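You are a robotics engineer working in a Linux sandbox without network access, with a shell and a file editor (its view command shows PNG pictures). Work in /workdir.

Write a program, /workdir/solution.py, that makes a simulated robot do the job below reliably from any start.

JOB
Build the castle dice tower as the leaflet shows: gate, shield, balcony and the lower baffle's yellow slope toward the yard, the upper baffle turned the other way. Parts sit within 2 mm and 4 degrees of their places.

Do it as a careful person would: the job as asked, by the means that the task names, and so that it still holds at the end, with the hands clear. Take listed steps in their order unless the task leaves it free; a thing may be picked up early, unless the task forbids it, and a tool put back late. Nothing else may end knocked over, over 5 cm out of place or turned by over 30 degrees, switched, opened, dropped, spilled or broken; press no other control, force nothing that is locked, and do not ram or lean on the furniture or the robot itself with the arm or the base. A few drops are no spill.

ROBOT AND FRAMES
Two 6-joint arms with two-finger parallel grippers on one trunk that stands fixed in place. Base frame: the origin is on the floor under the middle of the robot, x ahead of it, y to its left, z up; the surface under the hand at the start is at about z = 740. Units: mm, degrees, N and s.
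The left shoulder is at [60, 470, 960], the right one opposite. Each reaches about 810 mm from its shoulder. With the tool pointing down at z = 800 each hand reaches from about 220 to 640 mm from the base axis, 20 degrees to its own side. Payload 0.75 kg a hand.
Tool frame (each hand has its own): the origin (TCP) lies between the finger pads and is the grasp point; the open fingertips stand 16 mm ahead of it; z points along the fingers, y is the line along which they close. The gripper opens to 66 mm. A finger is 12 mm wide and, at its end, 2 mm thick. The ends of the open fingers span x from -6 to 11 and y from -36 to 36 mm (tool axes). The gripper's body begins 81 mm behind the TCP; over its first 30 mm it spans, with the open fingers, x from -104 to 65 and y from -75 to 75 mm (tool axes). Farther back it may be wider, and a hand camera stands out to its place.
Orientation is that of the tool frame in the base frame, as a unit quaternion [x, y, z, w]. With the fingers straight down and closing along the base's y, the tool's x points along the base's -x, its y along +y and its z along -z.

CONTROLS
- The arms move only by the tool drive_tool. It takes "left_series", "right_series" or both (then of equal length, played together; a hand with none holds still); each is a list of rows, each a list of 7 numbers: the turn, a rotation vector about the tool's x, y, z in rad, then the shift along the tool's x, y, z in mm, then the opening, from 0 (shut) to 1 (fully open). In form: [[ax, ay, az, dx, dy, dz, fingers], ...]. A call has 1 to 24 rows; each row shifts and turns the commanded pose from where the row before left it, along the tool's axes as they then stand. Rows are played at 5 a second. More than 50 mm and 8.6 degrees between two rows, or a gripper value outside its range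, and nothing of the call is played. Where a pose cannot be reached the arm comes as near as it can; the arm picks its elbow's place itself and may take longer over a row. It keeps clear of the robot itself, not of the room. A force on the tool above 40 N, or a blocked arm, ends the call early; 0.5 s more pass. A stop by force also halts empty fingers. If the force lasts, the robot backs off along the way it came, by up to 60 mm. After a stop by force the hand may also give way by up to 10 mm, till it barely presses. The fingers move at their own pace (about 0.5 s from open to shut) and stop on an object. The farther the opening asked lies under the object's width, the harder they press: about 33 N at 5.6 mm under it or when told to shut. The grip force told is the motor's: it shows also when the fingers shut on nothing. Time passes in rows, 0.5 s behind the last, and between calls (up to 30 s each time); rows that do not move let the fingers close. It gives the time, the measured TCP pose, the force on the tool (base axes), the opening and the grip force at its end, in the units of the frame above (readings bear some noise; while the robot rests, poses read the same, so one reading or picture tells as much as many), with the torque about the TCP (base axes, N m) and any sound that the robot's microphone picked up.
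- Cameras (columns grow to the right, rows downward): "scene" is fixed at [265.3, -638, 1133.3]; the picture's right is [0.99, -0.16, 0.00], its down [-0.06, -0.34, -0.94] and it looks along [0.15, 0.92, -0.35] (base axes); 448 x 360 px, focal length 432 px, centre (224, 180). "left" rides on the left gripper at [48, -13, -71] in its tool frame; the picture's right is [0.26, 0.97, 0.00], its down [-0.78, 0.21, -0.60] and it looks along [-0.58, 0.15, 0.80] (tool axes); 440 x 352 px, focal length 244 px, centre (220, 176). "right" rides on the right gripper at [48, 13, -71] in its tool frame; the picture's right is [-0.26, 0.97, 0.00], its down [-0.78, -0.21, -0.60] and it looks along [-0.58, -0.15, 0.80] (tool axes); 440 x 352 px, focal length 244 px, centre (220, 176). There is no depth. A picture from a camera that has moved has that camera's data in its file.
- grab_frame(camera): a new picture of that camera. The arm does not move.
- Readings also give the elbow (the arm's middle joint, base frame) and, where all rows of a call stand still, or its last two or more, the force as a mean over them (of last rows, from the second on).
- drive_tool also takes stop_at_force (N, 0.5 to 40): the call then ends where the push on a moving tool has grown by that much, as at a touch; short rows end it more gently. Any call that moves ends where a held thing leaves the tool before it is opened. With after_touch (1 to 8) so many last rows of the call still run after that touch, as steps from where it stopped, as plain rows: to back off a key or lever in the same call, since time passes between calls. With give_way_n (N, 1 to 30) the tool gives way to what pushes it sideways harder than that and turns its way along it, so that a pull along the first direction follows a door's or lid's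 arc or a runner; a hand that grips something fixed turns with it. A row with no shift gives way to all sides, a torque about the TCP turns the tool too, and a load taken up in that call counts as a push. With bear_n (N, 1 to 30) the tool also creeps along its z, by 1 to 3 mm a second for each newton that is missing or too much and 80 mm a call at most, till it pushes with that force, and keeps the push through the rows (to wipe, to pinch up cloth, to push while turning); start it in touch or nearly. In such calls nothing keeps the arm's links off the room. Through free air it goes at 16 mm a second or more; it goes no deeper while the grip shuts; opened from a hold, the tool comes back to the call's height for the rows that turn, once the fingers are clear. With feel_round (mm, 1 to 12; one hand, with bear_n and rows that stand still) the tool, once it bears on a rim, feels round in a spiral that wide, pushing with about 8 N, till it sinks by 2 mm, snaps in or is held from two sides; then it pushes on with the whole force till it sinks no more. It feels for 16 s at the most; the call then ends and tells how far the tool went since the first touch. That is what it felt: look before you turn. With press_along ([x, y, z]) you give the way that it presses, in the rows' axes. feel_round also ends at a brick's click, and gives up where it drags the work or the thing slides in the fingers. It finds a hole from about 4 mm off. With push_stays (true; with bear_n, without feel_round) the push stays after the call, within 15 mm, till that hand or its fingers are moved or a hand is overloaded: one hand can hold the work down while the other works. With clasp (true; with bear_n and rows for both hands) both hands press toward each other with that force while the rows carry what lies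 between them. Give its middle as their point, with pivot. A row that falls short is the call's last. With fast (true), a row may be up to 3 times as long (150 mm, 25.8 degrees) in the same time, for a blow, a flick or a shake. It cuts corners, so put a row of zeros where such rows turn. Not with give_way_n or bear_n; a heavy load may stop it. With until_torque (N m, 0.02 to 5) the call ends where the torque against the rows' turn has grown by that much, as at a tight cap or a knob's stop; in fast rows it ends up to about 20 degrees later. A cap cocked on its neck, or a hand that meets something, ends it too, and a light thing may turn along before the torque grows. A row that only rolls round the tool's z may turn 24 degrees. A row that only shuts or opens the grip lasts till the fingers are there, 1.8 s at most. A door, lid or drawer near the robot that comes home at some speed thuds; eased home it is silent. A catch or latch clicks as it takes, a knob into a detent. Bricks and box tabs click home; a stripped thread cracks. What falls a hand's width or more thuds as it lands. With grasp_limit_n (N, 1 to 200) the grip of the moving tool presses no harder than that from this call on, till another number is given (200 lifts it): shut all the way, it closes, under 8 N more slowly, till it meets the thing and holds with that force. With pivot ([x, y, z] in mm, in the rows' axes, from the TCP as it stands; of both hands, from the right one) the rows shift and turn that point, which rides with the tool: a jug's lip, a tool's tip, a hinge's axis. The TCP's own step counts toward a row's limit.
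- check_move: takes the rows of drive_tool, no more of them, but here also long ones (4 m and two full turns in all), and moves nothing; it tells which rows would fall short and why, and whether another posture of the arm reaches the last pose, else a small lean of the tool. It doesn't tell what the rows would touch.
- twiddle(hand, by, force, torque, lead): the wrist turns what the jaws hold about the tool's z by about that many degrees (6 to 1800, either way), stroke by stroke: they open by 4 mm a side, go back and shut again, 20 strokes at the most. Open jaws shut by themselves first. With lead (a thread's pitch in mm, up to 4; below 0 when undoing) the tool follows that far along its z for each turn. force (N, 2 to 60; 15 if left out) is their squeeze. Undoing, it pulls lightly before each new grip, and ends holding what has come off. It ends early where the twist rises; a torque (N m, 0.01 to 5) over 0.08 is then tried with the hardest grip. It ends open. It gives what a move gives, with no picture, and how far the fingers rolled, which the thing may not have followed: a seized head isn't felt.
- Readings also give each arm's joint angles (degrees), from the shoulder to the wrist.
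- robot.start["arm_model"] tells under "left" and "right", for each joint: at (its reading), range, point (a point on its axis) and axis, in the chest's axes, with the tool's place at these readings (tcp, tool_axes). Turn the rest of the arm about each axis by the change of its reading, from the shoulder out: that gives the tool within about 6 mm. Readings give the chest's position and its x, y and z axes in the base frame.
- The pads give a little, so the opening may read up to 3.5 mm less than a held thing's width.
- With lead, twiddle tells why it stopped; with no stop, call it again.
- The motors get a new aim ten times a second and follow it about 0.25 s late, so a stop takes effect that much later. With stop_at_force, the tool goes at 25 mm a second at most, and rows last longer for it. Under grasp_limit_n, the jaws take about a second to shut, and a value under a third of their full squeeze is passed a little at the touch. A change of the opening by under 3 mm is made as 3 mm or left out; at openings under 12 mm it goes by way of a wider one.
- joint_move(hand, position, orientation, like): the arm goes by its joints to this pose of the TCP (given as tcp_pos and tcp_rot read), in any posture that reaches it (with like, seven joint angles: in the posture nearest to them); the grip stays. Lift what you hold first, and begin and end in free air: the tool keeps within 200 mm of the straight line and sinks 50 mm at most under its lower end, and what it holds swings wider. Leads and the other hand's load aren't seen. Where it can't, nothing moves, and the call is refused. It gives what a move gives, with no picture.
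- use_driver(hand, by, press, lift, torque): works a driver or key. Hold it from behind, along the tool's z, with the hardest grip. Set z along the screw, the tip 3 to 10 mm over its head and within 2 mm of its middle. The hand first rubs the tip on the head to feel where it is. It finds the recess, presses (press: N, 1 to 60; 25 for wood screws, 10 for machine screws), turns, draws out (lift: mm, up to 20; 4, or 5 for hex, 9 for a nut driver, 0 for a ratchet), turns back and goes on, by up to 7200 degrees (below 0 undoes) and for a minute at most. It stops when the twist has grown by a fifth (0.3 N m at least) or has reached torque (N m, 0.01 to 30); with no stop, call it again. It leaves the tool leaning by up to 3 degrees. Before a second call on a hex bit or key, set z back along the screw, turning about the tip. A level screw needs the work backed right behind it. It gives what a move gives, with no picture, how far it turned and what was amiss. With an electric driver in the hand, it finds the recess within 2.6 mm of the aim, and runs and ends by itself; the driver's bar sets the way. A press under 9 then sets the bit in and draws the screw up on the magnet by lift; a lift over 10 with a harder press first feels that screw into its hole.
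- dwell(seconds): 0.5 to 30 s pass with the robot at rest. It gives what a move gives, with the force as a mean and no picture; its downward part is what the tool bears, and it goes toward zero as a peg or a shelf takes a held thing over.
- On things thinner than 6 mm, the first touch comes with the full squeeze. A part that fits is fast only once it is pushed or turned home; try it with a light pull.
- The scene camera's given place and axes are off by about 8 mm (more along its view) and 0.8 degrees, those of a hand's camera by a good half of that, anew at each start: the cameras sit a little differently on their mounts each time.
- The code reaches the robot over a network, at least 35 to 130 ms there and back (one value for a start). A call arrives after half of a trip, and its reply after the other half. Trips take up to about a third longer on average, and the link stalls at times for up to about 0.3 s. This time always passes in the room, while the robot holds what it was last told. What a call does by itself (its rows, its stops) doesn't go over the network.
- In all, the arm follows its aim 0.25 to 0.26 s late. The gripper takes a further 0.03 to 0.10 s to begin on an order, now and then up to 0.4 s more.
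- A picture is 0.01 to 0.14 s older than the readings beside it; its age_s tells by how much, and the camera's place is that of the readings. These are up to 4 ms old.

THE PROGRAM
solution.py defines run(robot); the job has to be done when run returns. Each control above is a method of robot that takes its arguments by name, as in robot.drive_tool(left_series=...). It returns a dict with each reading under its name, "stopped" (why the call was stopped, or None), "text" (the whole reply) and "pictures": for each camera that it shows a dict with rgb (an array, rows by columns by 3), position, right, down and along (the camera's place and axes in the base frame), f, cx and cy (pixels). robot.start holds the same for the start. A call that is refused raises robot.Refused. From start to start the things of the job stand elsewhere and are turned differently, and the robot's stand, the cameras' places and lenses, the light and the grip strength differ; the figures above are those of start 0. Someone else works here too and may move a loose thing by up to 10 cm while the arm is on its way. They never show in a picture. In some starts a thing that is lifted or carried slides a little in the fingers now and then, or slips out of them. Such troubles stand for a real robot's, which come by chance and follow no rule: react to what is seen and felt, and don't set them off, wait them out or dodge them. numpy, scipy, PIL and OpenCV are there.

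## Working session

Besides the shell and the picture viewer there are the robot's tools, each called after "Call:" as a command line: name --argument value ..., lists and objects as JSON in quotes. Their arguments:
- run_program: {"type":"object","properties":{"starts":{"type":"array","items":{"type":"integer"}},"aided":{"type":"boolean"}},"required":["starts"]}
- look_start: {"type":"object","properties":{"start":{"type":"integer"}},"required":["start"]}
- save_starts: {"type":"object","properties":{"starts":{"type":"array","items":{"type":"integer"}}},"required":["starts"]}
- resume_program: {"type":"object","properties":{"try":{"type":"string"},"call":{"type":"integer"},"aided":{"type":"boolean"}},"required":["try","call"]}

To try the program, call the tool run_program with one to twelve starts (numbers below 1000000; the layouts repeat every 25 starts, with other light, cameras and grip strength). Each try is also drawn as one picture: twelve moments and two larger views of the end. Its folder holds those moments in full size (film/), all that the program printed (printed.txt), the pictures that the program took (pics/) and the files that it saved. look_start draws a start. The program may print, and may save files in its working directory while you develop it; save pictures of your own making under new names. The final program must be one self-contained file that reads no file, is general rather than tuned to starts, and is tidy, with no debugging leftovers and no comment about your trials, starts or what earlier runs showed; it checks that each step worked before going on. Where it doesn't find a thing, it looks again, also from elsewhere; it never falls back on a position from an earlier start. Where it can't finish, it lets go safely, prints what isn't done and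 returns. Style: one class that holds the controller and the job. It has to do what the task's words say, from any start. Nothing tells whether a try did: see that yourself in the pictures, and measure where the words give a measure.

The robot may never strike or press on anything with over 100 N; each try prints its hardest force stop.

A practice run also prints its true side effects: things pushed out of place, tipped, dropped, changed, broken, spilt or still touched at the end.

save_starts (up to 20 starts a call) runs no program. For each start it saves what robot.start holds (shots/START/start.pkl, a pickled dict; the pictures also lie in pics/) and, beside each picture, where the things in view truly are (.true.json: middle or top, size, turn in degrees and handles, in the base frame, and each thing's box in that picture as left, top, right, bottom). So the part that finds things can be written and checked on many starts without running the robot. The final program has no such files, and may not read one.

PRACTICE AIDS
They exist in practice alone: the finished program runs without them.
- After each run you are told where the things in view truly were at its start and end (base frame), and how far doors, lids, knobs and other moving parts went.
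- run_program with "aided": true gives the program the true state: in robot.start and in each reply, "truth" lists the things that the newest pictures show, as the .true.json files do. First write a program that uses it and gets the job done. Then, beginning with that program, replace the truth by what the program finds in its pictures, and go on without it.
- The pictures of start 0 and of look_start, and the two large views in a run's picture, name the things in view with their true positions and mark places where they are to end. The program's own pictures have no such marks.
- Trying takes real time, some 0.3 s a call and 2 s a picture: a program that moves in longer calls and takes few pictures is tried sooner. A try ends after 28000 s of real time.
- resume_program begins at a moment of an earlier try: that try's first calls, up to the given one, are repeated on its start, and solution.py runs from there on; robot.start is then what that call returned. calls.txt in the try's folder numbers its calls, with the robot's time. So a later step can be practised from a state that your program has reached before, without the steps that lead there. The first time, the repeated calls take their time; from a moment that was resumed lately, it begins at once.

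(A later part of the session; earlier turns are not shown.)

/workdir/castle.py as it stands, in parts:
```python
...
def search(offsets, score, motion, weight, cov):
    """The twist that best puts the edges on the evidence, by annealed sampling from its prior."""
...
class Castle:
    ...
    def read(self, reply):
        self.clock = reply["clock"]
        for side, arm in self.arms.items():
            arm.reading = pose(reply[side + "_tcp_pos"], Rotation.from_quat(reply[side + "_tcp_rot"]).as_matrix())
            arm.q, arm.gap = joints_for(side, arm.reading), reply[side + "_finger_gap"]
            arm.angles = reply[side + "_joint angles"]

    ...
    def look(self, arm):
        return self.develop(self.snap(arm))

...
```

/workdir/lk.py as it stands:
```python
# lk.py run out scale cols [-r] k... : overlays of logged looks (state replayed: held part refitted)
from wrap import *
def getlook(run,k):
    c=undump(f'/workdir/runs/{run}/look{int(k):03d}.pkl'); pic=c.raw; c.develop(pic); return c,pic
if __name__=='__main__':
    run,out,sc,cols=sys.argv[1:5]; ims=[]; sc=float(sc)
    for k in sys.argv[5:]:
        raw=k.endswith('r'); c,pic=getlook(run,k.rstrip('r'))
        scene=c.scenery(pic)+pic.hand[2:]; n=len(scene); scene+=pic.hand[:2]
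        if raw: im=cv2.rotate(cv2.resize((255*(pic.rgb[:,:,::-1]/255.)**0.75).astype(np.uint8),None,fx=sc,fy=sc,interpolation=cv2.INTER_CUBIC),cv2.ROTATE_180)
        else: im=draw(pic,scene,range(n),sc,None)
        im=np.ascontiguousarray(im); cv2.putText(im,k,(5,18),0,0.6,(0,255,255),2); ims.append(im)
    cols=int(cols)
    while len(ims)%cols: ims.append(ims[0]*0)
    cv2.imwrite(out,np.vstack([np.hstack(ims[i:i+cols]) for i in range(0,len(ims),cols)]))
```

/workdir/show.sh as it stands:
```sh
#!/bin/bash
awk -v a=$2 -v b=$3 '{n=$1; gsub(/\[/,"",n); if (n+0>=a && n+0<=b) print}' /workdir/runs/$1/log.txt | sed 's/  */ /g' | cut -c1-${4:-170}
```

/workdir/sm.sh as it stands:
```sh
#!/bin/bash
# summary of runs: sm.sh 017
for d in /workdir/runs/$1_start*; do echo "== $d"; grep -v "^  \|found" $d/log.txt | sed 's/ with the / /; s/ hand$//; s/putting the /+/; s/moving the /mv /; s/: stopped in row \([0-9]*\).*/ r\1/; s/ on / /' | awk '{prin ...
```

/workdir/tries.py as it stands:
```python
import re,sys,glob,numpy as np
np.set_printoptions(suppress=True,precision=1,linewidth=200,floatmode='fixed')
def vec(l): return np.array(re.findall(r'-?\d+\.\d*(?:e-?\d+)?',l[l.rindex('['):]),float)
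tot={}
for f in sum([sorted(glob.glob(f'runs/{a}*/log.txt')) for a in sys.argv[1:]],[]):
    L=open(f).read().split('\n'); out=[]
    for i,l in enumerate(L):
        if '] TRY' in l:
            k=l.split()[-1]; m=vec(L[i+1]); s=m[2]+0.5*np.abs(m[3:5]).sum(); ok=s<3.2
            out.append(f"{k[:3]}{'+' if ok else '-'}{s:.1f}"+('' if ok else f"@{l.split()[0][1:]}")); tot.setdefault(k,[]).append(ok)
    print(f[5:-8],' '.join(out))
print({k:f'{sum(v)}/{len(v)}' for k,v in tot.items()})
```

```bash
cd /workdir && ./sm.sh 038; python tries.py 038
```

```text
== /workdir/runs/038_start100
32 taking another look at the shield | 35 sliding the yard left | 48 mv balcony right | 65 +ramp left | 69 TROUBLE the ramp isn't where it was | 72 taking another look at the ramp | 75 mv ramp left | 93 +ramp left | 120 +gate left | 155 +baffle left | 176 +shield right | 206 +baffle left | 233 +balcony right | 259 +crown left | 288 +turret left | 498 end | 
== /workdir/runs/038_start101
32 mv shield left | 51 mv baffle right | 70 sliding the yard left | 74 TROUBLE the yard isn't where it was | 77 sliding the yard left | 91 +ramp left | 102 TROUBLE the ramp slipped out of the left | 108 +ramp left | 132 +gate left | 179 +baffle left | 205 +shield left | 231 +baffle right | 268 +balcony right | 297 +crown left | 324 +turret right | 393 end | 
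== /workdir/runs/038_start105
32 mv ramp left | 49 mv crown left | 65 sliding the yard left | 79 +ramp left | 106 +gate left | 140 +baffle left | 165 +shield right | 205 +baffle left | 236 +balcony right | 272 +crown left | 300 +turret right | 370 end | 
== /workdir/runs/038_start106
32 mv baffle left | 53 sliding the yard right | 67 mv baffle left | 89 mv turret right | 110 +ramp right | 113 TROUBLE the ramp isn't where it was | 113 mv ramp right | 135 +ramp right | 159 +gate left | 190 +baffle left | 219 +shield right | 246 +baffle left | 275 +balcony right | 302 +crown right | 329 +turret right | 413 end | 
== /workdir/runs/038_start107
32 mv turret left | 55 sliding the yard left | 72 mv baffle right | 96 +ramp right | 120 +gate left | 183 +baffle right | 210 +shield right | 234 +baffle left | 260 +balcony right | 285 +crown left | 312 +turret left | 416 end | 
== /workdir/runs/038_start109
32 mv gate left | 35 TROUBLE the gate isn't where it was | 37 sliding the yard left | 51 mv crown right | 69 mv balcony right | 88 mv baffle left | 108 +ramp left | 147 +gate left | 181 +baffle left | 208 +shield right | 238 +baffle left | 262 +balcony right | 289 +crown right | 317 +turret right | 410 end | 
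== /workdir/runs/038_start111
32 mv balcony left | 49 sliding the yard left | 64 mv gate left | 90 +ramp left | 94 TROUBLE the ramp isn't where it was | 97 +ramp left | 125 +gate left | 161 +baffle left | 186 +shield right | 217 +baffle left | 242 +balcony left | 269 +crown left | 292 +turret left | 381 end | 
== /workdir/runs/038_start127
32 mv shield right | 54 sliding the yard left | 72 mv crown right | 96 mv baffle left | 118 mv turret right | 141 mv baffle left | 164 +ramp left | 200 +gate left | 233 +baffle left | 263 +shield right | 307 +baffle left | 336 +balcony right | 366 +crown right | 413 +turret right | 482 end | 
== /workdir/runs/038_start128
32 sliding the yard left | 47 mv baffle right | 51 TROUBLE the baffle isn't where it was | 51 mv crown right | 70 +ramp left | 98 mv baffle left | 120 +gate left | 150 +baffle left | 172 +shield right | 199 +baffle left | 224 +balcony right | 262 +crown right | 287 +turret right | 385 end | 
== /workdir/runs/038_start133
32 mv baffle left | 48 mv shield right | 68 sliding the yard left | 78 TROUBLE the yard slipped out of the left | 84 sliding the yard right | 97 mv turret right | 116 +ramp left | 147 +gate left | 182 +baffle left | 207 +shield right | 232 +baffle left | 258 +balcony right | 282 +crown right | 306 +turret right | 370 end | 
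038_start100 ram+0.7 gat+0.8 baf+0.8 shi+-0.0 baf+0.2 bal+0.7 cro+0.3 tur-8.3@310 tur-8.4@316 tur-8.5@327 tur-8.1@334 tur-8.6@341 tur-8.2@351 tur+0.5 tur-6.3@378 tur-9.2@385 tur-9.2@395 tur-8.9@403 tur+1.9 tur-8.4@423 tur-8.7@437 tur-8.6@443 tur-8.4@453 tur+1.5 tur-9.0@470 tur-9.0@480 tur-8.7@487 tur+1.1
038_start101 ram+1.5 gat-25.5@158 gat+0.8 baf+1.1 shi+0.8 baf-5.0@257 baf+0.5 bal+1.8 cro+-0.0 tur+0.7 tur+0.4 tur+0.6 tur+0.6 tur+0.5
038_start105 ram+0.9 gat+0.8 baf+0.9 shi-5.3@192 shi+0.8 baf+0.1 bal-5.3@257 bal+1.3 cro+-1.0 tur+2.3 tur+1.7 tur+0.9 tur+1.7 tur+2.1
038_start106 ram+1.5 gat+0.9 baf+1.0 shi+0.5 baf+1.4 bal+0.6 cro+-0.6 tur+-0.4 tur+-0.4 tur+-1.5 tur+-1.4 tur+1.3
038_start107 ram+2.3 gat-5.7@151 gat-25.0@164 gat+0.4 baf+1.3 shi+0.8 baf+0.2 bal+1.0 cro+-0.1 tur+-2.2 tur-6.1@343 tur-6.9@354 tur+-1.1 tur-8.2@374 tur+-0.3 tur+-0.3 tur-6.6@408 tur+-0.1
038_start109 ram-6.7@132 ram+1.5 gat+1.9 baf+1.2 shi+0.2 baf+1.7 bal+0.8 cro+-0.2 tur+0.3 tur+1.2 tur-8.7@357 tur+1.4 tur-8.9@376 tur-9.3@388 tur+0.9 tur+2.1
038_start111 ram+0.7 gat+0.7 baf+1.1 shi+1.4 baf+1.0 bal+0.7 cro+-0.0 tur+0.8 tur+0.0 tur+1.4 tur+0.0 tur+0.0
038_start127 ram+2.8 gat+0.6 baf+0.7 shi-5.5@294 shi+-0.1 baf+0.4 bal+0.8 cro-4.9@388 cro-5.9@401 cro+0.9 tur+0.5 tur+1.2 tur+1.0 tur+0.3 tur+0.6
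038_start128 ram+1.6 gat+1.0 baf+1.1 shi+0.8 baf+1.7 bal-6.1@249 bal+0.4 cro+0.2 tur-8.5@309 tur+0.2 tur+1.0 tur+0.2 tur+0.3 tur-8.2@368 tur-8.5@376 tur+0.8
038_start133 ram+2.7 gat+1.4 baf+1.1 shi+1.3 baf+0.6 bal+1.4 cro+-0.1 tur+1.1 tur+1.7 tur+0.9 tur+1.0 tur+2.1
{'ramp': '10/11', 'gate': '10/13', 'baffle': '20/21', 'shield': '10/12', 'balcony': '10/12', 'crown': '10/12', 'turret': '49/76'}
```

```bash
cd /workdir && for r in 027 029 033; do python tries.py $r | tail -1; done; ./show.sh 038_start100 282 372 | grep -v settle | cut -c1-120 | head -90
```

```text
{'ramp': '7/7', 'gate': '6/6', 'baffle': '12/12', 'shield': '6/6', 'balcony': '6/6', 'crown': '6/7', 'turret': '6/7'}
{'ramp': '5/6', 'gate': '5/6', 'baffle': '10/10', 'shield': '5/5', 'balcony': '5/6', 'crown': '5/5', 'turret': '4/6'}
{'ramp': '8/8', 'gate': '8/14', 'baffle': '16/17', 'shield': '8/8', 'balcony': '8/9', 'crown': '8/9', 'turret': '8/10'}
 [284 495s] standoff [-0.57 -0.32 -0.05 -0.09 0.1 0.03]
 [285 495s] look67 held 0.48 [-0.03 -0.03 0.02 -0.38 0.18 -0.05]
 [285 495s] yard found 0.42 0.74 2216 [ 1.15 -0.15 0.36 -0.03 -0.89 -0.22]
 [285 495s] TRY crown
 [285 495s] standoff [ 0.13 -0.28 -0.08 -0.27 0.52 0.26]
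 [288 501s] look68
 [288 501s] yard found 0.51 0.76 1624 [ 2.17 -0.75 0.93 -0.57 -0.88 0.04]
 [288 501s] crown found 0.53 0.97 2065 [ 0.48 0.14 -0.27 0.5 -0.42 0.1 ]
 [288 501s] standoff [ 0.4 -0.47 -0.26 0.49 -0.4 0.06]
[288 501s 865r] putting the turret on with the left hand
 [292 508s] look69
 [292 508s] turret found 0.55 0.96 374 [-0.6 0.57 0. 0.01 0.18 0.06]
 [297 515s] look70
 [297 515s] turret found 0.55 0.97 506 [-0.55 0.2 0.47 0.02 0.01 -1.53]
 [300 519s] look71 held 0.5 [-0.33 -0.23 -1.43 -3.56 0.21 0.78]
 [303 524s] look72 held 0.56 [ 0.09 -0.05 -0.14 -0.22 -0. 0.05]
 [303 524s] yard found 0.52 0.92 3799 [ 1.48 0.89 -0.57 0.32 -0.45 -0.08]
 [306 528s] look73 held 0.51 [-0.01 0.09 -0. -0.21 0.07 0.09]
 [306 528s] yard found 0.44 0.94 3710 [ 1.7 0.94 -0.25 0.35 -0.56 0.14]
 [309 534s] standoff [ 1.43 -0.88 7.82 0.3 1.03 -0.08]
 [310 534s] look74 held 0.5 [-0.06 0.01 0.01 -0.05 -0.28 0.07]
 [310 534s] yard found 0.39 0.93 3840 [ 1.21 1.06 -0.14 0.23 -0.59 -0. ]
 [310 534s] TRY turret
 [310 534s] standoff [ 1.27 -0.45 7.8 0.22 0.73 -0.13]
 [313 537s] look75 held 0.53 [ 0.04 0.02 -0.09 0. 0.11 0.05]
 [313 537s] yard found 0.41 0.94 3852 [ 2.47 0.84 -0.01 0.23 -0.82 -0.21]
 [315 542s] standoff [ 0.49 -0.57 7.74 0.52 0.7 -0.16]
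 [316 542s] look76 held 0.48 [-0. -0.04 -0.08 0.07 -0.01 0.04]
 [316 542s] yard found 0.39 0.92 3815 [ 1.47 0.67 -0.07 0.19 -0.48 0.2 ]
 [316 542s] TRY turret
 [316 542s] standoff [ 0.4 -0.41 7.81 0.46 0.7 -0.39]
 [319 545s] look77 held 0.51 [ 0.03 0.01 -0.05 -0.02 0.07 0.05]
 [319 545s] yard found 0.42 0.93 3855 [ 0.73 1.11 0.08 0.32 -0.46 0.01]
 [326 556s] standoff [-0.21 -1.57 8.09 -0.06 0.6 -0.21]
 [327 556s] look78 held 0.5 [-0.01 -0.01 -0.02 0.19 -0. 0.01]
 [327 556s] yard found 0.41 0.92 3849 [ 1.04 0.65 -0.02 0.2 -0.32 0.15]
 [327 556s] TRY turret
 [327 556s] standoff [-0.25 -1.52 8.1 -0.21 0.68 -0.4 ]
 [330 560s] look79 held 0.51 [0.01 0. 0. 0.01 0.03 0.04]
 [330 560s] yard found 0.4 0.93 3950 [ 1.5 0.15 -0.01 0.17 -0.57 -0.21]
 [333 566s] standoff [ 1.77 -0.95 7.85 0.28 0.05 -0.16]
 [334 566s] look80 held 0.51 [-0.01 -0.02 -0.09 -0.03 0.08 0.06]
 [334 566s] yard found 0.4 0.93 3877 [ 1.35 0.22 0.06 0.08 -0.63 -0.01]
 [334 566s] TRY turret
 [334 566s] standoff [ 1.33 -0.83 7.93 0.34 0.08 -0.21]
 [337 569s] look81 held 0.49 [ 0. 0.02 -0.08 0. 0.16 0.03]
 [337 569s] yard found 0.42 0.93 3889 [ 2.28 0.24 -0.08 0.09 -0.65 -0.06]
 [340 575s] standoff [ 0.1 -0.92 7.99 0.35 0.91 0.03]
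 [341 575s] look82 held 0.49 [-0.01 -0.01 0.02 0.02 0. 0.03]
 [341 575s] yard found 0.41 0.92 3835 [ 1.89 0.48 -0.11 0.06 -0.48 0.16]
 [341 575s] TRY turret
 [341 575s] standoff [ 0.53 -0.69 7.97 0.34 0.91 -0.15]
 [344 578s] look83 held 0.53 [-0.03 0.01 -0.02 -0.06 0.05 0.04]
 [344 578s] yard found 0.42 0.93 3868 [ 0.9 -0.21 -0.08 0.01 -0.34 0.1 ]
 [350 588s] standoff [-0.9 -0.97 7.79 0.67 0.17 0.12]
 [351 588s] look84 held 0.5 [-0. -0.01 -0.01 0.12 0.08 0.01]
 [351 588s] yard found 0.39 0.93 3830 [ 1.21 0.42 0.12 -0.16 -0.27 0.14]
 [351 588s] TRY turret
 [351 588s] standoff [-0.44 -0.22 7.8 0.59 0.28 -0.04]
 [354 593s] look85 held 0.59 [ 0.04 -0.05 0.01 0.28 0.22 -0.08]
 [354 593s] yard found 0.5 0.92 3861 [-0.13 -0.82 -0.31 0.01 -0.06 -0.02]
 [357 597s] look86 held 0.49 [ 0.02 -0.04 -0.02 0.23 0.17 -0.1 ]
 [357 597s] yard found 0.4 0.94 3864 [ 0.41 -0.13 0.11 -0.03 -0.21 -0.1 ]
 [365 609s] standoff [-0.57 0.12 4.7 0.42 0.89 0.05]
 [367 611s] look87 held 0.48 [ 0.05 0.15 -0.08 -0.68 0.15 0.18]
 [367 611s] yard found 0.39 0.94 3642 [ 1.27 0.24 -0.04 -0.21 -0.98 0.25]
 [367 611s] TRY turret
 [367 611s] standoff [-0.63 1.09 0.07 0.35 -0.55 0.07]
 [370 616s] look88 held 0.57 [-0.05 -0.11 -0. 0.43 -0.38 -0.12]
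 [370 616s] yard found 0.51 0.91 3671 [ 1.57 -1.02 -0.24 -0.28 -0.11 -0.09]
```

```bash
cd /workdir && cat > t61.py <<'E'
import re,glob,sys,numpy as np
for f in sorted(glob.glob(f'runs/{sys.argv[1]}_start*/log.txt')):
    L=open(f).read().split('\n'); out=[]; s=None
    for i,l in enumerate(L):
        if 'settle' in l: s=np.array(re.findall(r'\[([^\]]*)\]',l)[2].split(),float)
        m=re.search(r'look(\d+)',l)
        if m: k=m[1]
        if 'TRY turret' in l:
            a,b=(np.array(re.findall(r'\[([^\]]*)\]',x)[1].split(),float) for x in ([x for x in L[i-8:i] if 'standoff' in x][-1],L[i+1]))
            out.append(f"{'+' if b[2]<2.5 else '-'}{k} s({s[0]:.1f},{s[1]:.1f}) e({a[0]:.1f},{a[1]:.1f},{b[2]:.1f})")
    print(f[5:-8],' '.join(out))
E
python t61.py 038; python lk.py 038_start100 tmp/o.png 2 2 73 73r 87 87r
```

```text
038_start100 -74 s(0.0,-0.5) e(1.4,-0.9,7.8) -76 s(0.0,0.2) e(0.5,-0.6,7.8) -78 s(-0.5,-0.0) e(-0.2,-1.6,8.1) -80 s(0.3,0.1) e(1.8,-0.9,7.9) -82 s(0.2,-0.3) e(0.1,-0.9,8.0) -84 s(-0.3,-0.4) e(-0.9,-1.0,7.8) +87 s(-0.0,0.0) e(-0.6,0.1,0.1) +90 s(0.2,-0.1) e(-0.2,-0.1,1.9) -92 s(-0.2,-0.1) e(-0.3,-0.4,8.2) -94 s(0.0,-0.2) e(-0.5,-0.9,7.9) -96 s(-0.2,-0.1) e(-0.6,-0.7,8.3) +98 s(-0.2,0.4) e(-1.2,0.8,0.0) -101 s(-0.2,-0.2) e(2.0,-1.6,8.1) -103 s(-0.3,-0.2) e(1.2,-1.3,8.1) -105 s(0.3,0.4) e(2.2,0.7,8.1) -107 s(-0.5,-0.1) e(-0.1,-0.3,8.1) +109 s(-0.2,0.5) e(-0.9,1.5,0.4) -112 s(0.1,0.2) e(1.2,-0.2,8.2) -114 s(0.2,0.0) e(0.6,-0.2,8.3) -116 s(0.0,-0.3) e(0.7,-0.2,8.1) +118 s(-0.4,-0.4) e(-1.0,0.3,0.1)
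038_start101 +79 s(-0.1,0.2) e(-0.6,-1.3,-0.6) +82 s(0.3,-0.2) e(-0.6,-0.7,-1.1) +85 s(0.5,-0.1) e(-0.8,-0.8,-0.7) +88 s(-0.3,0.2) e(-0.6,-0.5,-0.7) +91 s(-0.2,-0.3) e(-0.6,-1.0,-0.7)
038_start105 +74 s(-0.3,0.3) e(-0.2,0.0,0.8) +77 s(-0.2,-0.4) e(0.5,-0.8,0.7) +80 s(0.1,0.2) e(1.9,-1.3,0.6) +83 s(-0.1,0.2) e(0.2,-0.4,0.9) +86 s(0.1,-0.1) e(0.8,-0.8,0.9)
038_start106 +80 s(-0.1,0.2) e(1.6,0.1,-2.2) +83 s(-0.2,0.1) e(1.6,0.3,-1.9) +86 s(0.2,-0.5) e(0.7,-0.5,-2.0) +89 s(0.3,0.2) e(2.2,0.5,-2.4) +92 s(-0.2,-0.0) e(0.1,-0.2,-1.4)
038_start107 +75 s(0.2,0.4) e(-1.1,-0.3,-2.6) -78 s(0.1,0.1) e(-0.3,0.0,5.7) -80 s(-0.1,-0.3) e(0.2,-0.3,6.3) +82 s(-0.2,-0.5) e(-1.3,-0.0,-1.8) -85 s(0.0,0.3) e(-0.1,0.1,7.5) +87 s(0.4,0.1) e(-0.4,-0.5,-0.9) +90 s(0.2,-0.2) e(-0.6,-0.5,-1.4) -93 s(-0.3,0.1) e(0.4,0.3,6.2) +95 s(0.2,-0.2) e(-2.0,-0.3,-1.0)
038_start109 +78 s(-0.3,-0.1) e(-0.9,1.0,-0.7) +81 s(-0.2,0.3) e(-0.5,0.8,0.3) -84 s(-0.2,0.1) e(0.3,-0.4,8.3) +86 s(-0.5,-0.0) e(-0.8,1.0,0.3) -89 s(-0.0,0.1) e(-0.1,0.2,8.2) -91 s(-0.1,0.0) e(-0.2,0.4,8.2) +93 s(-0.1,-0.6) e(-0.3,-0.4,0.1) +96 s(0.4,0.1) e(-0.4,1.5,1.2)
038_start111 +71 s(-0.3,-0.5) e(-0.9,1.4,-2.0) +74 s(-0.1,0.2) e(-1.2,2.2,-2.0) +77 s(0.4,-0.9) e(-1.1,1.6,-1.2) +80 s(-0.4,-0.1) e(-0.9,1.3,-1.8) +83 s(0.5,-0.1) e(-0.5,1.4,-1.9)
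038_start127 +90 s(0.0,0.1) e(-0.2,-0.2,-0.6) +93 s(0.3,0.1) e(-0.1,-0.1,0.4) +96 s(-0.0,0.0) e(-1.0,-1.4,-0.0) +99 s(0.4,-0.1) e(0.1,-0.1,-0.3) +102 s(0.5,0.3) e(0.0,-0.2,-0.0)
038_start128 -72 s(-0.1,0.3) e(0.5,0.1,8.1) +74 s(0.5,-0.3) e(0.7,-0.3,-0.5) +77 s(0.2,0.2) e(-1.0,-0.7,-0.1) +80 s(0.2,-0.2) e(0.8,-0.3,-0.2) +83 s(-0.2,0.0) e(-1.2,-0.8,0.0) -86 s(-0.1,0.4) e(1.4,1.2,7.7) -88 s(0.1,0.2) e(1.7,0.6,7.8) +90 s(-0.1,0.1) e(-1.1,-0.3,-0.4)
038_start133 +77 s(-0.3,0.2) e(0.5,1.1,-0.0) +80 s(0.1,0.1) e(1.5,2.2,0.7) +83 s(-0.4,-0.3) e(0.2,0.3,-0.1) +86 s(0.4,0.0) e(0.8,0.8,-0.0) +89 s(0.2,-0.1) e(1.1,1.4,1.1)
```

View /workdir/tmp/o.png

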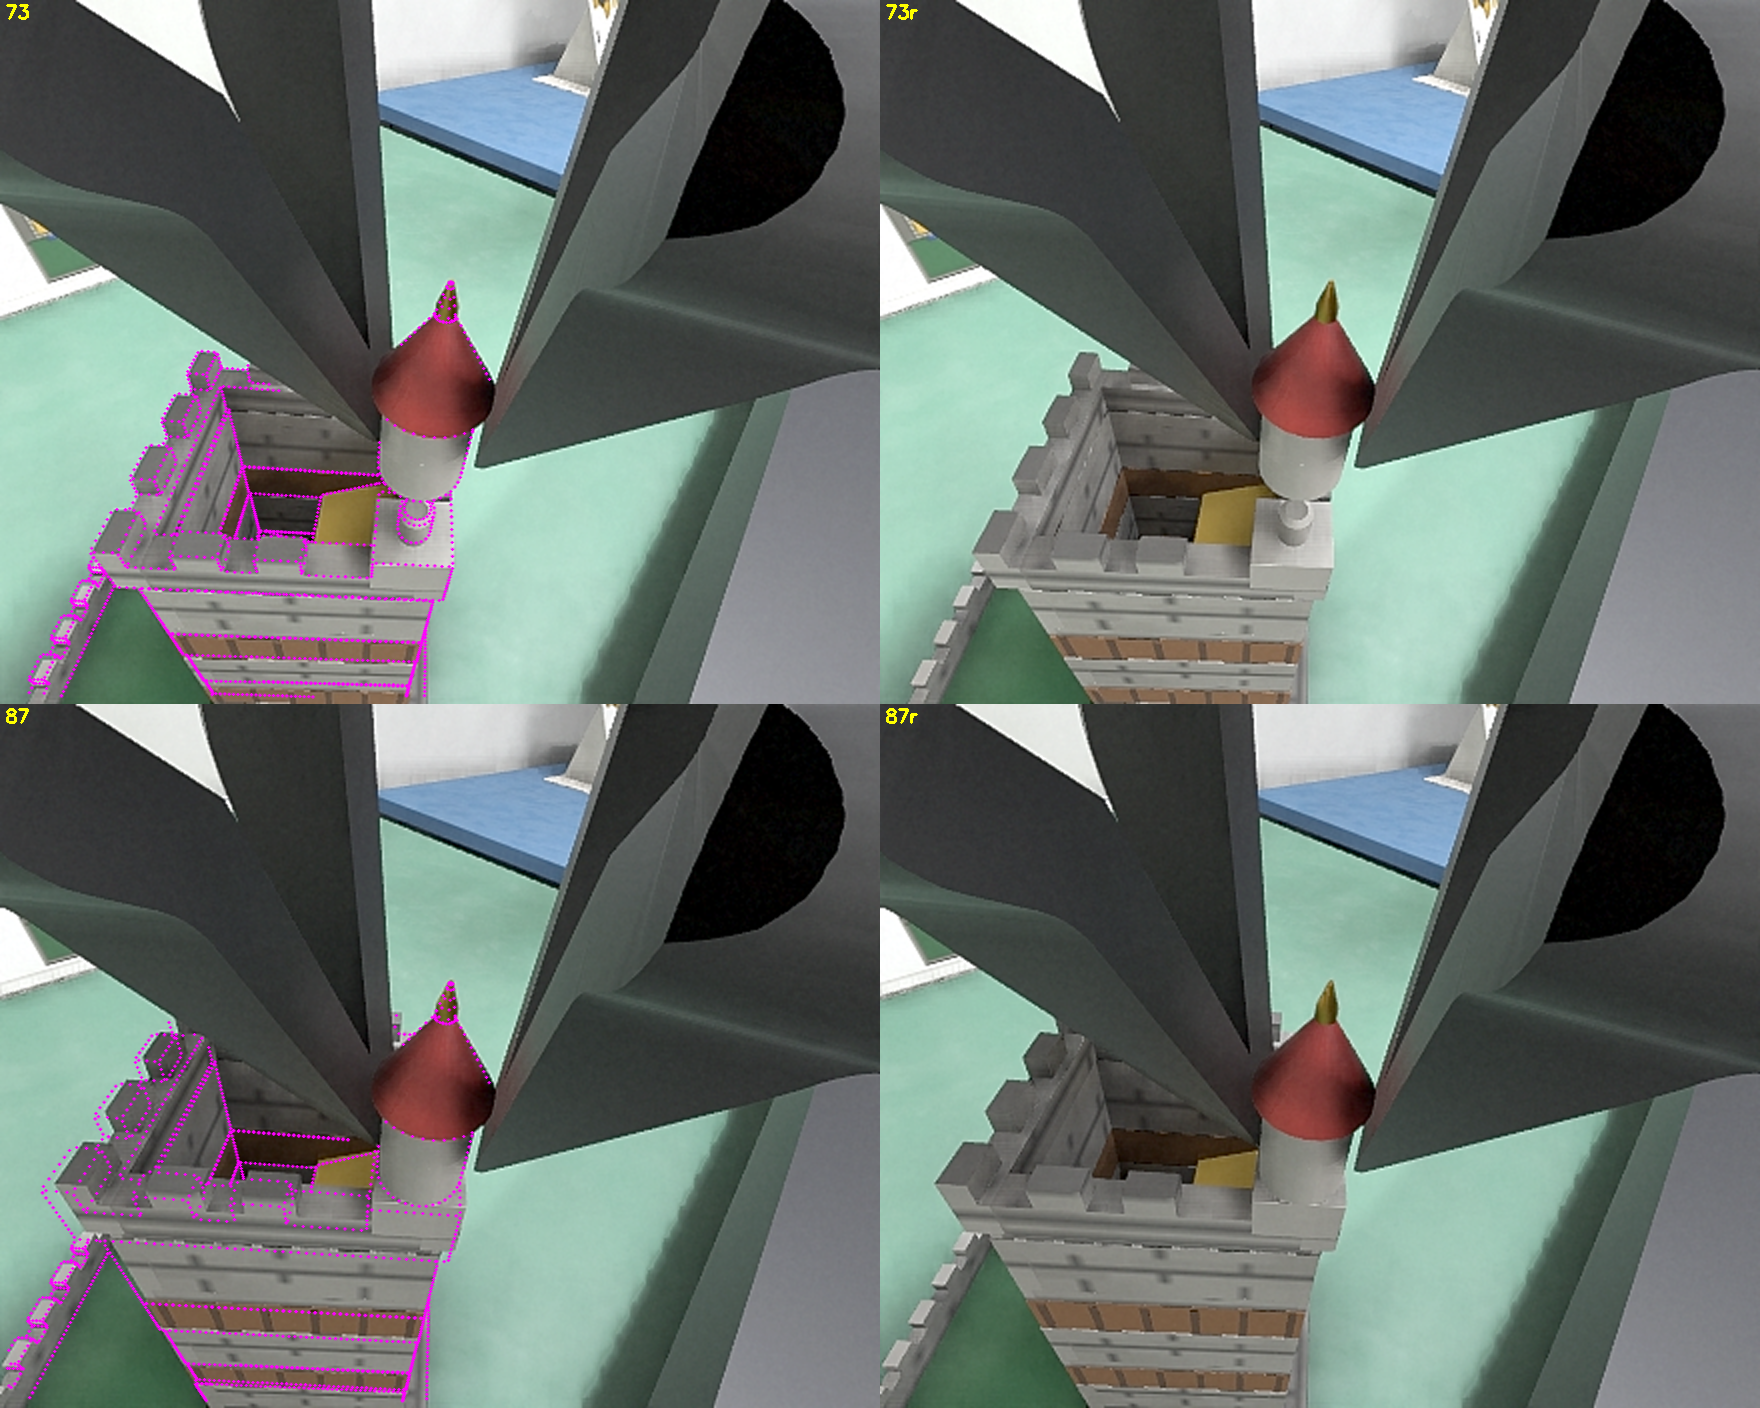

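```bash
cd /workdir && for a in "101 241 265" "105 175 202" "105 245 269" "127 278 304" "127 374 410" "128 234 259"; do set -- $a; echo "== $1"; ./show.sh 038_start$1 $2 $3 | sed 's/settle \([0-9]\) .* > /s\1 /; s/^ \[\([0-9]*\) [0-9]*s\]/\1/' | grep -v TRY| cut -c1-90 ; done
```

```text
== 101
241 look53 held 0.44 [ 0.34 -0.13 -0.09 0.54 -0.08 -0.03]
244 look54 held 0.41 [-0.04 -0.1 2.86 -0.24 -0.56 -0.27]
244 yard found 0.43 0.92 1800 [ 0.41 0.13 0.15 -0.31 -0.55 -0.04]
247 look55 held 0.43 [ 0. -0.02 -0.02 -0.17 -0.06 -0.03]
247 yard found 0.42 0.93 1657 [ 1.14 -0.26 0.09 -0.24 -0.8 -0.22]
251 s4 [-0.44 -0.28 0.32 -0.06 -0.27 0.21] 0.57
252 s0 [-0.82 -0.1 0.74 0.05 0.15 -0.22] 0.84
254 s1 [-0.06 -0.07 0.3 0.13 0.02 -0.08] 0.26
255 standoff [-1.02 2.35 5.27 0.57 0.64 0.11]
257 look56 held 0.43 [-0.31 -0.01 -0.03 -0.07 1.59 -0.1 ]
257 yard found 0.39 0.89 1774 [ 1.58 0.16 0. 0.85 -0.58 -0.08]
257 standoff [-0.58 -0.66 4.3 -1. 0.42 0.32]
260 look57 held 0.42 [-0.02 0.04 0.1 0.2 -0.04 0.05]
260 yard found 0.51 0.94 1671 [ 0.52 0.64 -0.6 0.2 -0.21 0.04]
260 s0 [ 0.06 0.77 -0.47 0.02 -0.25 0. ] 0.75
262 s1 [ 0.93 -0.48 -0.59 -0.26 0.04 0.05] 0.89
263 s0 [ 0.34 -0.31 1.08 -0.16 0.03 0.2 ] 0.91
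264 standoff [-0.22 0.59 0.05 0.2 0.16 -0.06]
265 look58 held 0.42 [ 0.04 -0.04 -0.23 -0.18 0.07 -0.09]
265 yard found 0.46 0.91 1566 [ 0.55 1.05 -0.57 1.07 -0.62 -0. ]
265 standoff [-0.68 -0.14 0.21 0.2 0.29 0.08]
== 105
175 look38
175 shield found 0.5 0.96 2435 [ 0.13 0.4 0.04 -0.07 0.05 0.02]
178 look39 held 0.45 [-0.56 -0.22 -0.09 0.48 -0.41 0.21]
181 look40 held 0.45 [ 0.05 0. -0.07 -0.05 0.24 -0.05]
181 yard found 0.52 0.93 2867 [ 0.35 0.58 -0.12 0.23 -0.14 -0.28]
184 look41 held 0.45 [-0.01 -0.02 0.03 0.08 -0.07 -0.01]
184 yard found 0.5 0.89 2502 [-0.1 0.15 -0.64 0.08 -0.06 -0.09]
184 s0 [ 0.08 0.66 1.97 0.03 0.2 -0. ] 0.91
187 s2 [-0.3 0.82 -0.2 -0.23 -0.01 0.2 ] 0.67
189 s1 [-0.42 0.23 0.76 0.01 0.05 0.08] 0.68
190 standoff [-1.66 -1.66 5.09 -0.3 0.38 0.14]
192 look42 held 0.46 [-0.26 0.02 -0.01 -0.21 1.42 -0. ]
192 yard found 0.37 0.8 2486 [-0.04 0.43 -0.63 0.18 -0.32 0.03]
192 standoff [-1.27 -2.47 4.69 0.78 0.41 0.37]
195 look43 held 0.47 [0.04 0. 0.01 0.08 0.14 0.02]
195 yard found 0.51 0.89 2548 [ 0.52 -0.14 -0.15 -0.39 -0.16 -0.03]
197 s2 [ 0.35 -0.01 -0.01 0.36 0.03 0.22] 0.49
198 s0 [-0.03 -0.12 0.01 -0.03 0.16 0.18] 0.18
200 s1 [ 0.58 0.61 -0.46 0.12 -0.17 -0.22] 0.73
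201 standoff [-0.93 -0.19 0.89 -0.21 -0.02 0.08]
202 look44 held 0.47 [-0.04 -0. 0.03 -0.1 0.03 -0.02]
202 yard found 0.44 0.8 2089 [-0.31 0.06 0.83 -0.13 -0.24 0.1 ]
202 standoff [-0.26 -0.45 0.71 -0.16 -0.08 0.02]
== 105
245 look55 held 0.46 [ 0.32 -0.13 -0.1 -0.49 0.03 -0.18]
248 look56 held 0.46 [ 0.1 -0.07 -0.11 1.11 0.11 0.14]
248 yard found 0.51 0.89 3367 [-0.22 0.09 0.4 -0.33 -0.05 -0.07]
251 look57 held 0.47 [-0.02 0.03 0.03 0.39 -0.07 0.12]
251 yard found 0.49 0.85 2878 [-0.36 -0.29 -0.07 -0.25 -0.1 -0.01]
252 s1 [-0.48 -0.83 1.12 0.15 0.45 -0.02] 1.03
253 s0 [ 0.44 -0.06 -1.09 0.03 -0.1 -0.01] 0.9
254 s0 [ 0.06 0.51 0.11 0.1 -0.19 0.01] 0.4
255 standoff [-0.17 0.27 5.49 -0.27 0.39 0.03]
257 look58 held 0.47 [-0.01 -0.01 0.02 -0.87 0.43 -0.11]
257 yard found 0.46 0.81 2787 [ 0.36 0.13 -0.44 0.53 0.23 0.26]
257 standoff [-1.59 -0.62 4.93 -0.29 -0.38 -0.08]
260 look59 held 0.46 [-0.03 0.02 0. 0.81 -0.29 0.11]
260 yard found 0.46 0.84 2755 [ 0.03 0.21 -0.46 0.27 -0.02 0.02]
262 s2 [ 0.57 -0.48 1.45 -0.22 0.59 0.03] 0.98
266 s3 [-0.22 -0.82 1.29 -0.19 0.03 -0. ] 1.17
267 s0 [ 0.14 -0.18 1.18 0.06 0.09 0.03] 0.93
268 standoff [-0.5 0.92 0.92 0.01 -0.1 0.21]
269 look60 held 0.47 [-0. -0.01 0.03 -0.56 0.22 -0.06]
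269 yard found 0.46 0.8 2364 [ 0.68 0.61 0.47 -0.1 -0.24 0.44]
269 standoff [-0.16 0.24 0.86 0.24 -0.64 -0.12]
== 127
280 look54 held 0.49 [-0.04 0.03 6.09 -0.19 0.37 -0.11]
280 yard found 0.41 0.86 2334 [-1.3 -0.46 0.01 0.49 0.5 -0.04]
283 look55 held 0.5 [ 0.01 -0.02 0.01 -0.28 -0.03 -0.14]
283 yard found 0.38 0.82 2296 [-0.37 0.76 -0.35 0.72 0.08 -0.07]
285 s2 [ 0.21 0.67 0.38 0.11 0.19 -0.11] 0.68
287 s1 [-1.13 -0.04 -0.7 0.19 0.42 -0. ] 1.02
291 s3 [ 1.67 -2.06 2.31 -0.03 -0.43 0.2 ] 2.62
292 standoff [ 3.25 -2.6 6.41 -0.63 -0.97 0.34]
294 look56 held 0.49 [-0.13 0.09 -0.26 0.32 0.51 -0.01]
294 yard found 0.35 0.78 2167 [ 0.56 0.34 0.99 0.27 -0.54 -0.04]
294 standoff [ 3.37 -1.74 5.16 -0.03 -0.71 0.3 ]
297 look57 held 0.49 [0.01 0. 0.02 0.17 0.05 0.01]
297 yard found 0.38 0.83 2369 [-0.54 0.86 -0.47 0.69 -0.16 -0.11]
299 s2 [0.68 0.44 1.59 0.35 0.08 0.33] 1.02
301 s1 [-0.2 0.15 0.04 0.07 0.2 -0.35] 0.33
302 s0 [-0.42 0.39 0.58 0.1 0.18 0.11] 0.63
303 standoff [ 0.28 -0.04 -0.15 -0.09 0.04 0.11]
304 look58 held 0.49 [ 0. 0.02 -0.04 -0.06 0.17 0.02]
304 yard found 0.41 0.84 1942 [-0.41 0.56 -0.09 0.49 0.81 0.21]
304 standoff [-0.08 0.11 -0.12 0.05 -0.08 -0.09]
== 127
374 look76 held 0.37 [-0.16 -0.21 0.32 -0.38 0.5 0.01]
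377 look77 held 0.36 [ 0.66 0.16 3.54 0.76 -3.71 0.05]
377 yard found 0.37 0.86 3271 [-1.5 0.29 -0.46 0.34 0.41 -0.12]
380 look78 held 0.36 [-0.01 0.08 -0.01 0.21 0.04 -0.06]
380 yard found 0.41 0.82 3251 [-0.7 1.15 0.04 0.54 0.33 0.02]
381 s1 [-0.46 -0.16 0.18 -0.05 0.34 -0.08] 0.54
382 s0 [-0.33 0.39 0.7 -0.01 0. -0.12] 0.65
385 s2 [ 0.27 0.62 0.01 -0.09 -0.24 -0.13] 0.52
386 standoff [ 2.36 -1.3 5.39 -0.24 -0.74 -0.01]
388 look79 held 0.37 [ 0.16 0.14 -0.42 0.58 -0.57 0.12]
388 yard found 0.31 0.83 3129 [-1.01 0.92 -1.85 0.17 0.44 0.18]
388 standoff [ 2.46 -1.13 4.28 -1.02 -0.31 -0.17]
391 look80 held 0.34 [ 0.03 0.06 -0.02 0.22 -0.05 0.03]
391 yard found 0.39 0.84 3313 [-1.02 0.79 -0.81 -0.02 0.43 -0.04]
391 s0 [ 0.13 0.72 -0.03 0.12 0.41 -0.2 ] 0.77
395 s3 [ 1.29 -0.54 0.47 -0.01 -0.33 0.08] 1.08
398 s2 [-0.42 -0.86 -0.14 0.12 -0.44 0.07] 0.76
399 standoff [ 1.59 -0.79 5.42 -0.28 -0.83 0.04]
401 look81 held 0.37 [ 0.1 0.03 -0.09 0.06 -0.47 0.04]
401 yard found 0.33 0.85 3170 [-0.88 0. -1.34 0.56 0.53 -0.03]
401 standoff [ 1.69 0.24 5.05 -0.87 -0.9 -0.12]
404 look82 held 0.35 [ 0.07 0.06 -0.03 0.29 -0.11 0.09]
404 yard found 0.4 0.84 3324 [-1.16 1.24 -1.03 0.46 0.39 0.05]
404 s0 [-0.29 0.98 -0.36 -0.28 0.15 -0.05] 0.97
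405 s0 [-0.47 0.72 -0.36 0.21 -0.12 -0.21] 0.71
408 s2 [-0.48 1.17 -0.08 -0.15 0.04 0.05] 0.91
409 standoff [ 0.03 -0.26 0.46 -0. -0.17 0.03]
410 look83 held 0.36 [-0.52 0.1 0.74 0.08 2.02 0.01]
410 yard found 0.35 0.86 2672 [ 0.51 1.5 -0.69 0.76 -0.17 0.13]
410 standoff [ 0.07 0.61 -0.14 1.99 -0.08 -0.01]
== 128
236 look54 held 0.44 [ 0. -0.05 0.06 0.63 -0.01 -0.03]
236 yard found 0.48 0.82 3653 [-0.02 -0.03 0.3 0.1 0.19 -0.14]
239 look55 held 0.46 [-0.01 0.02 0.01 -0.28 0.23 -0.04]
239 yard found 0.47 0.82 2548 [ 0.12 0.01 0.12 -0.02 -0.06 0.04]
240 s1 [-0.73 -0.26 -0.42 0.12 -0.11 0.29] 0.79
244 s3 [ 0.42 0.47 1.57 0.01 -0.04 -0.17] 1.29
246 s1 [-0.64 -1.05 -0.39 0.06 0.21 -0.18] 0.95
247 standoff [-1.12 0.84 4.96 0.62 0.08 0.04]
249 look56 held 0.46 [ 0.02 0.04 -0.19 -0.84 0.5 0.01]
249 yard found 0.31 0.8 2479 [-0.91 -0.61 0.26 -1.75 0.42 -0.54]
249 standoff [-0.39 1.03 4.68 1.93 -0.96 0.63]
252 look57 held 0.48 [-0. 0.02 -0.05 -0.32 -0.01 -0.03]
252 yard found 0.45 0.81 2518 [-0.64 -2.42 0.72 -0.17 0.07 0.22]
253 s1 [ 0.07 -0.88 0.41 -0.09 -0.23 0.19] 0.86
255 s1 [-0.02 0.3 0.05 -0.05 0.02 -0.03] 0.22
257 s1 [-0.42 0.04 -0.84 -0.22 0. -0.04] 0.72
258 standoff [ 0.87 0.12 0.2 -0.01 -0.01 0.01]
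259 look58 held 0.49 [-0.01 -0.02 0.04 0.28 -0.13 -0.01]
259 yard found 0.47 0.82 2347 [-0.25 -1.43 0.06 -0.45 0.06 0.12]
259 standoff [ 0.9 0.55 0.19 -0.09 0.27 -0.09]
```

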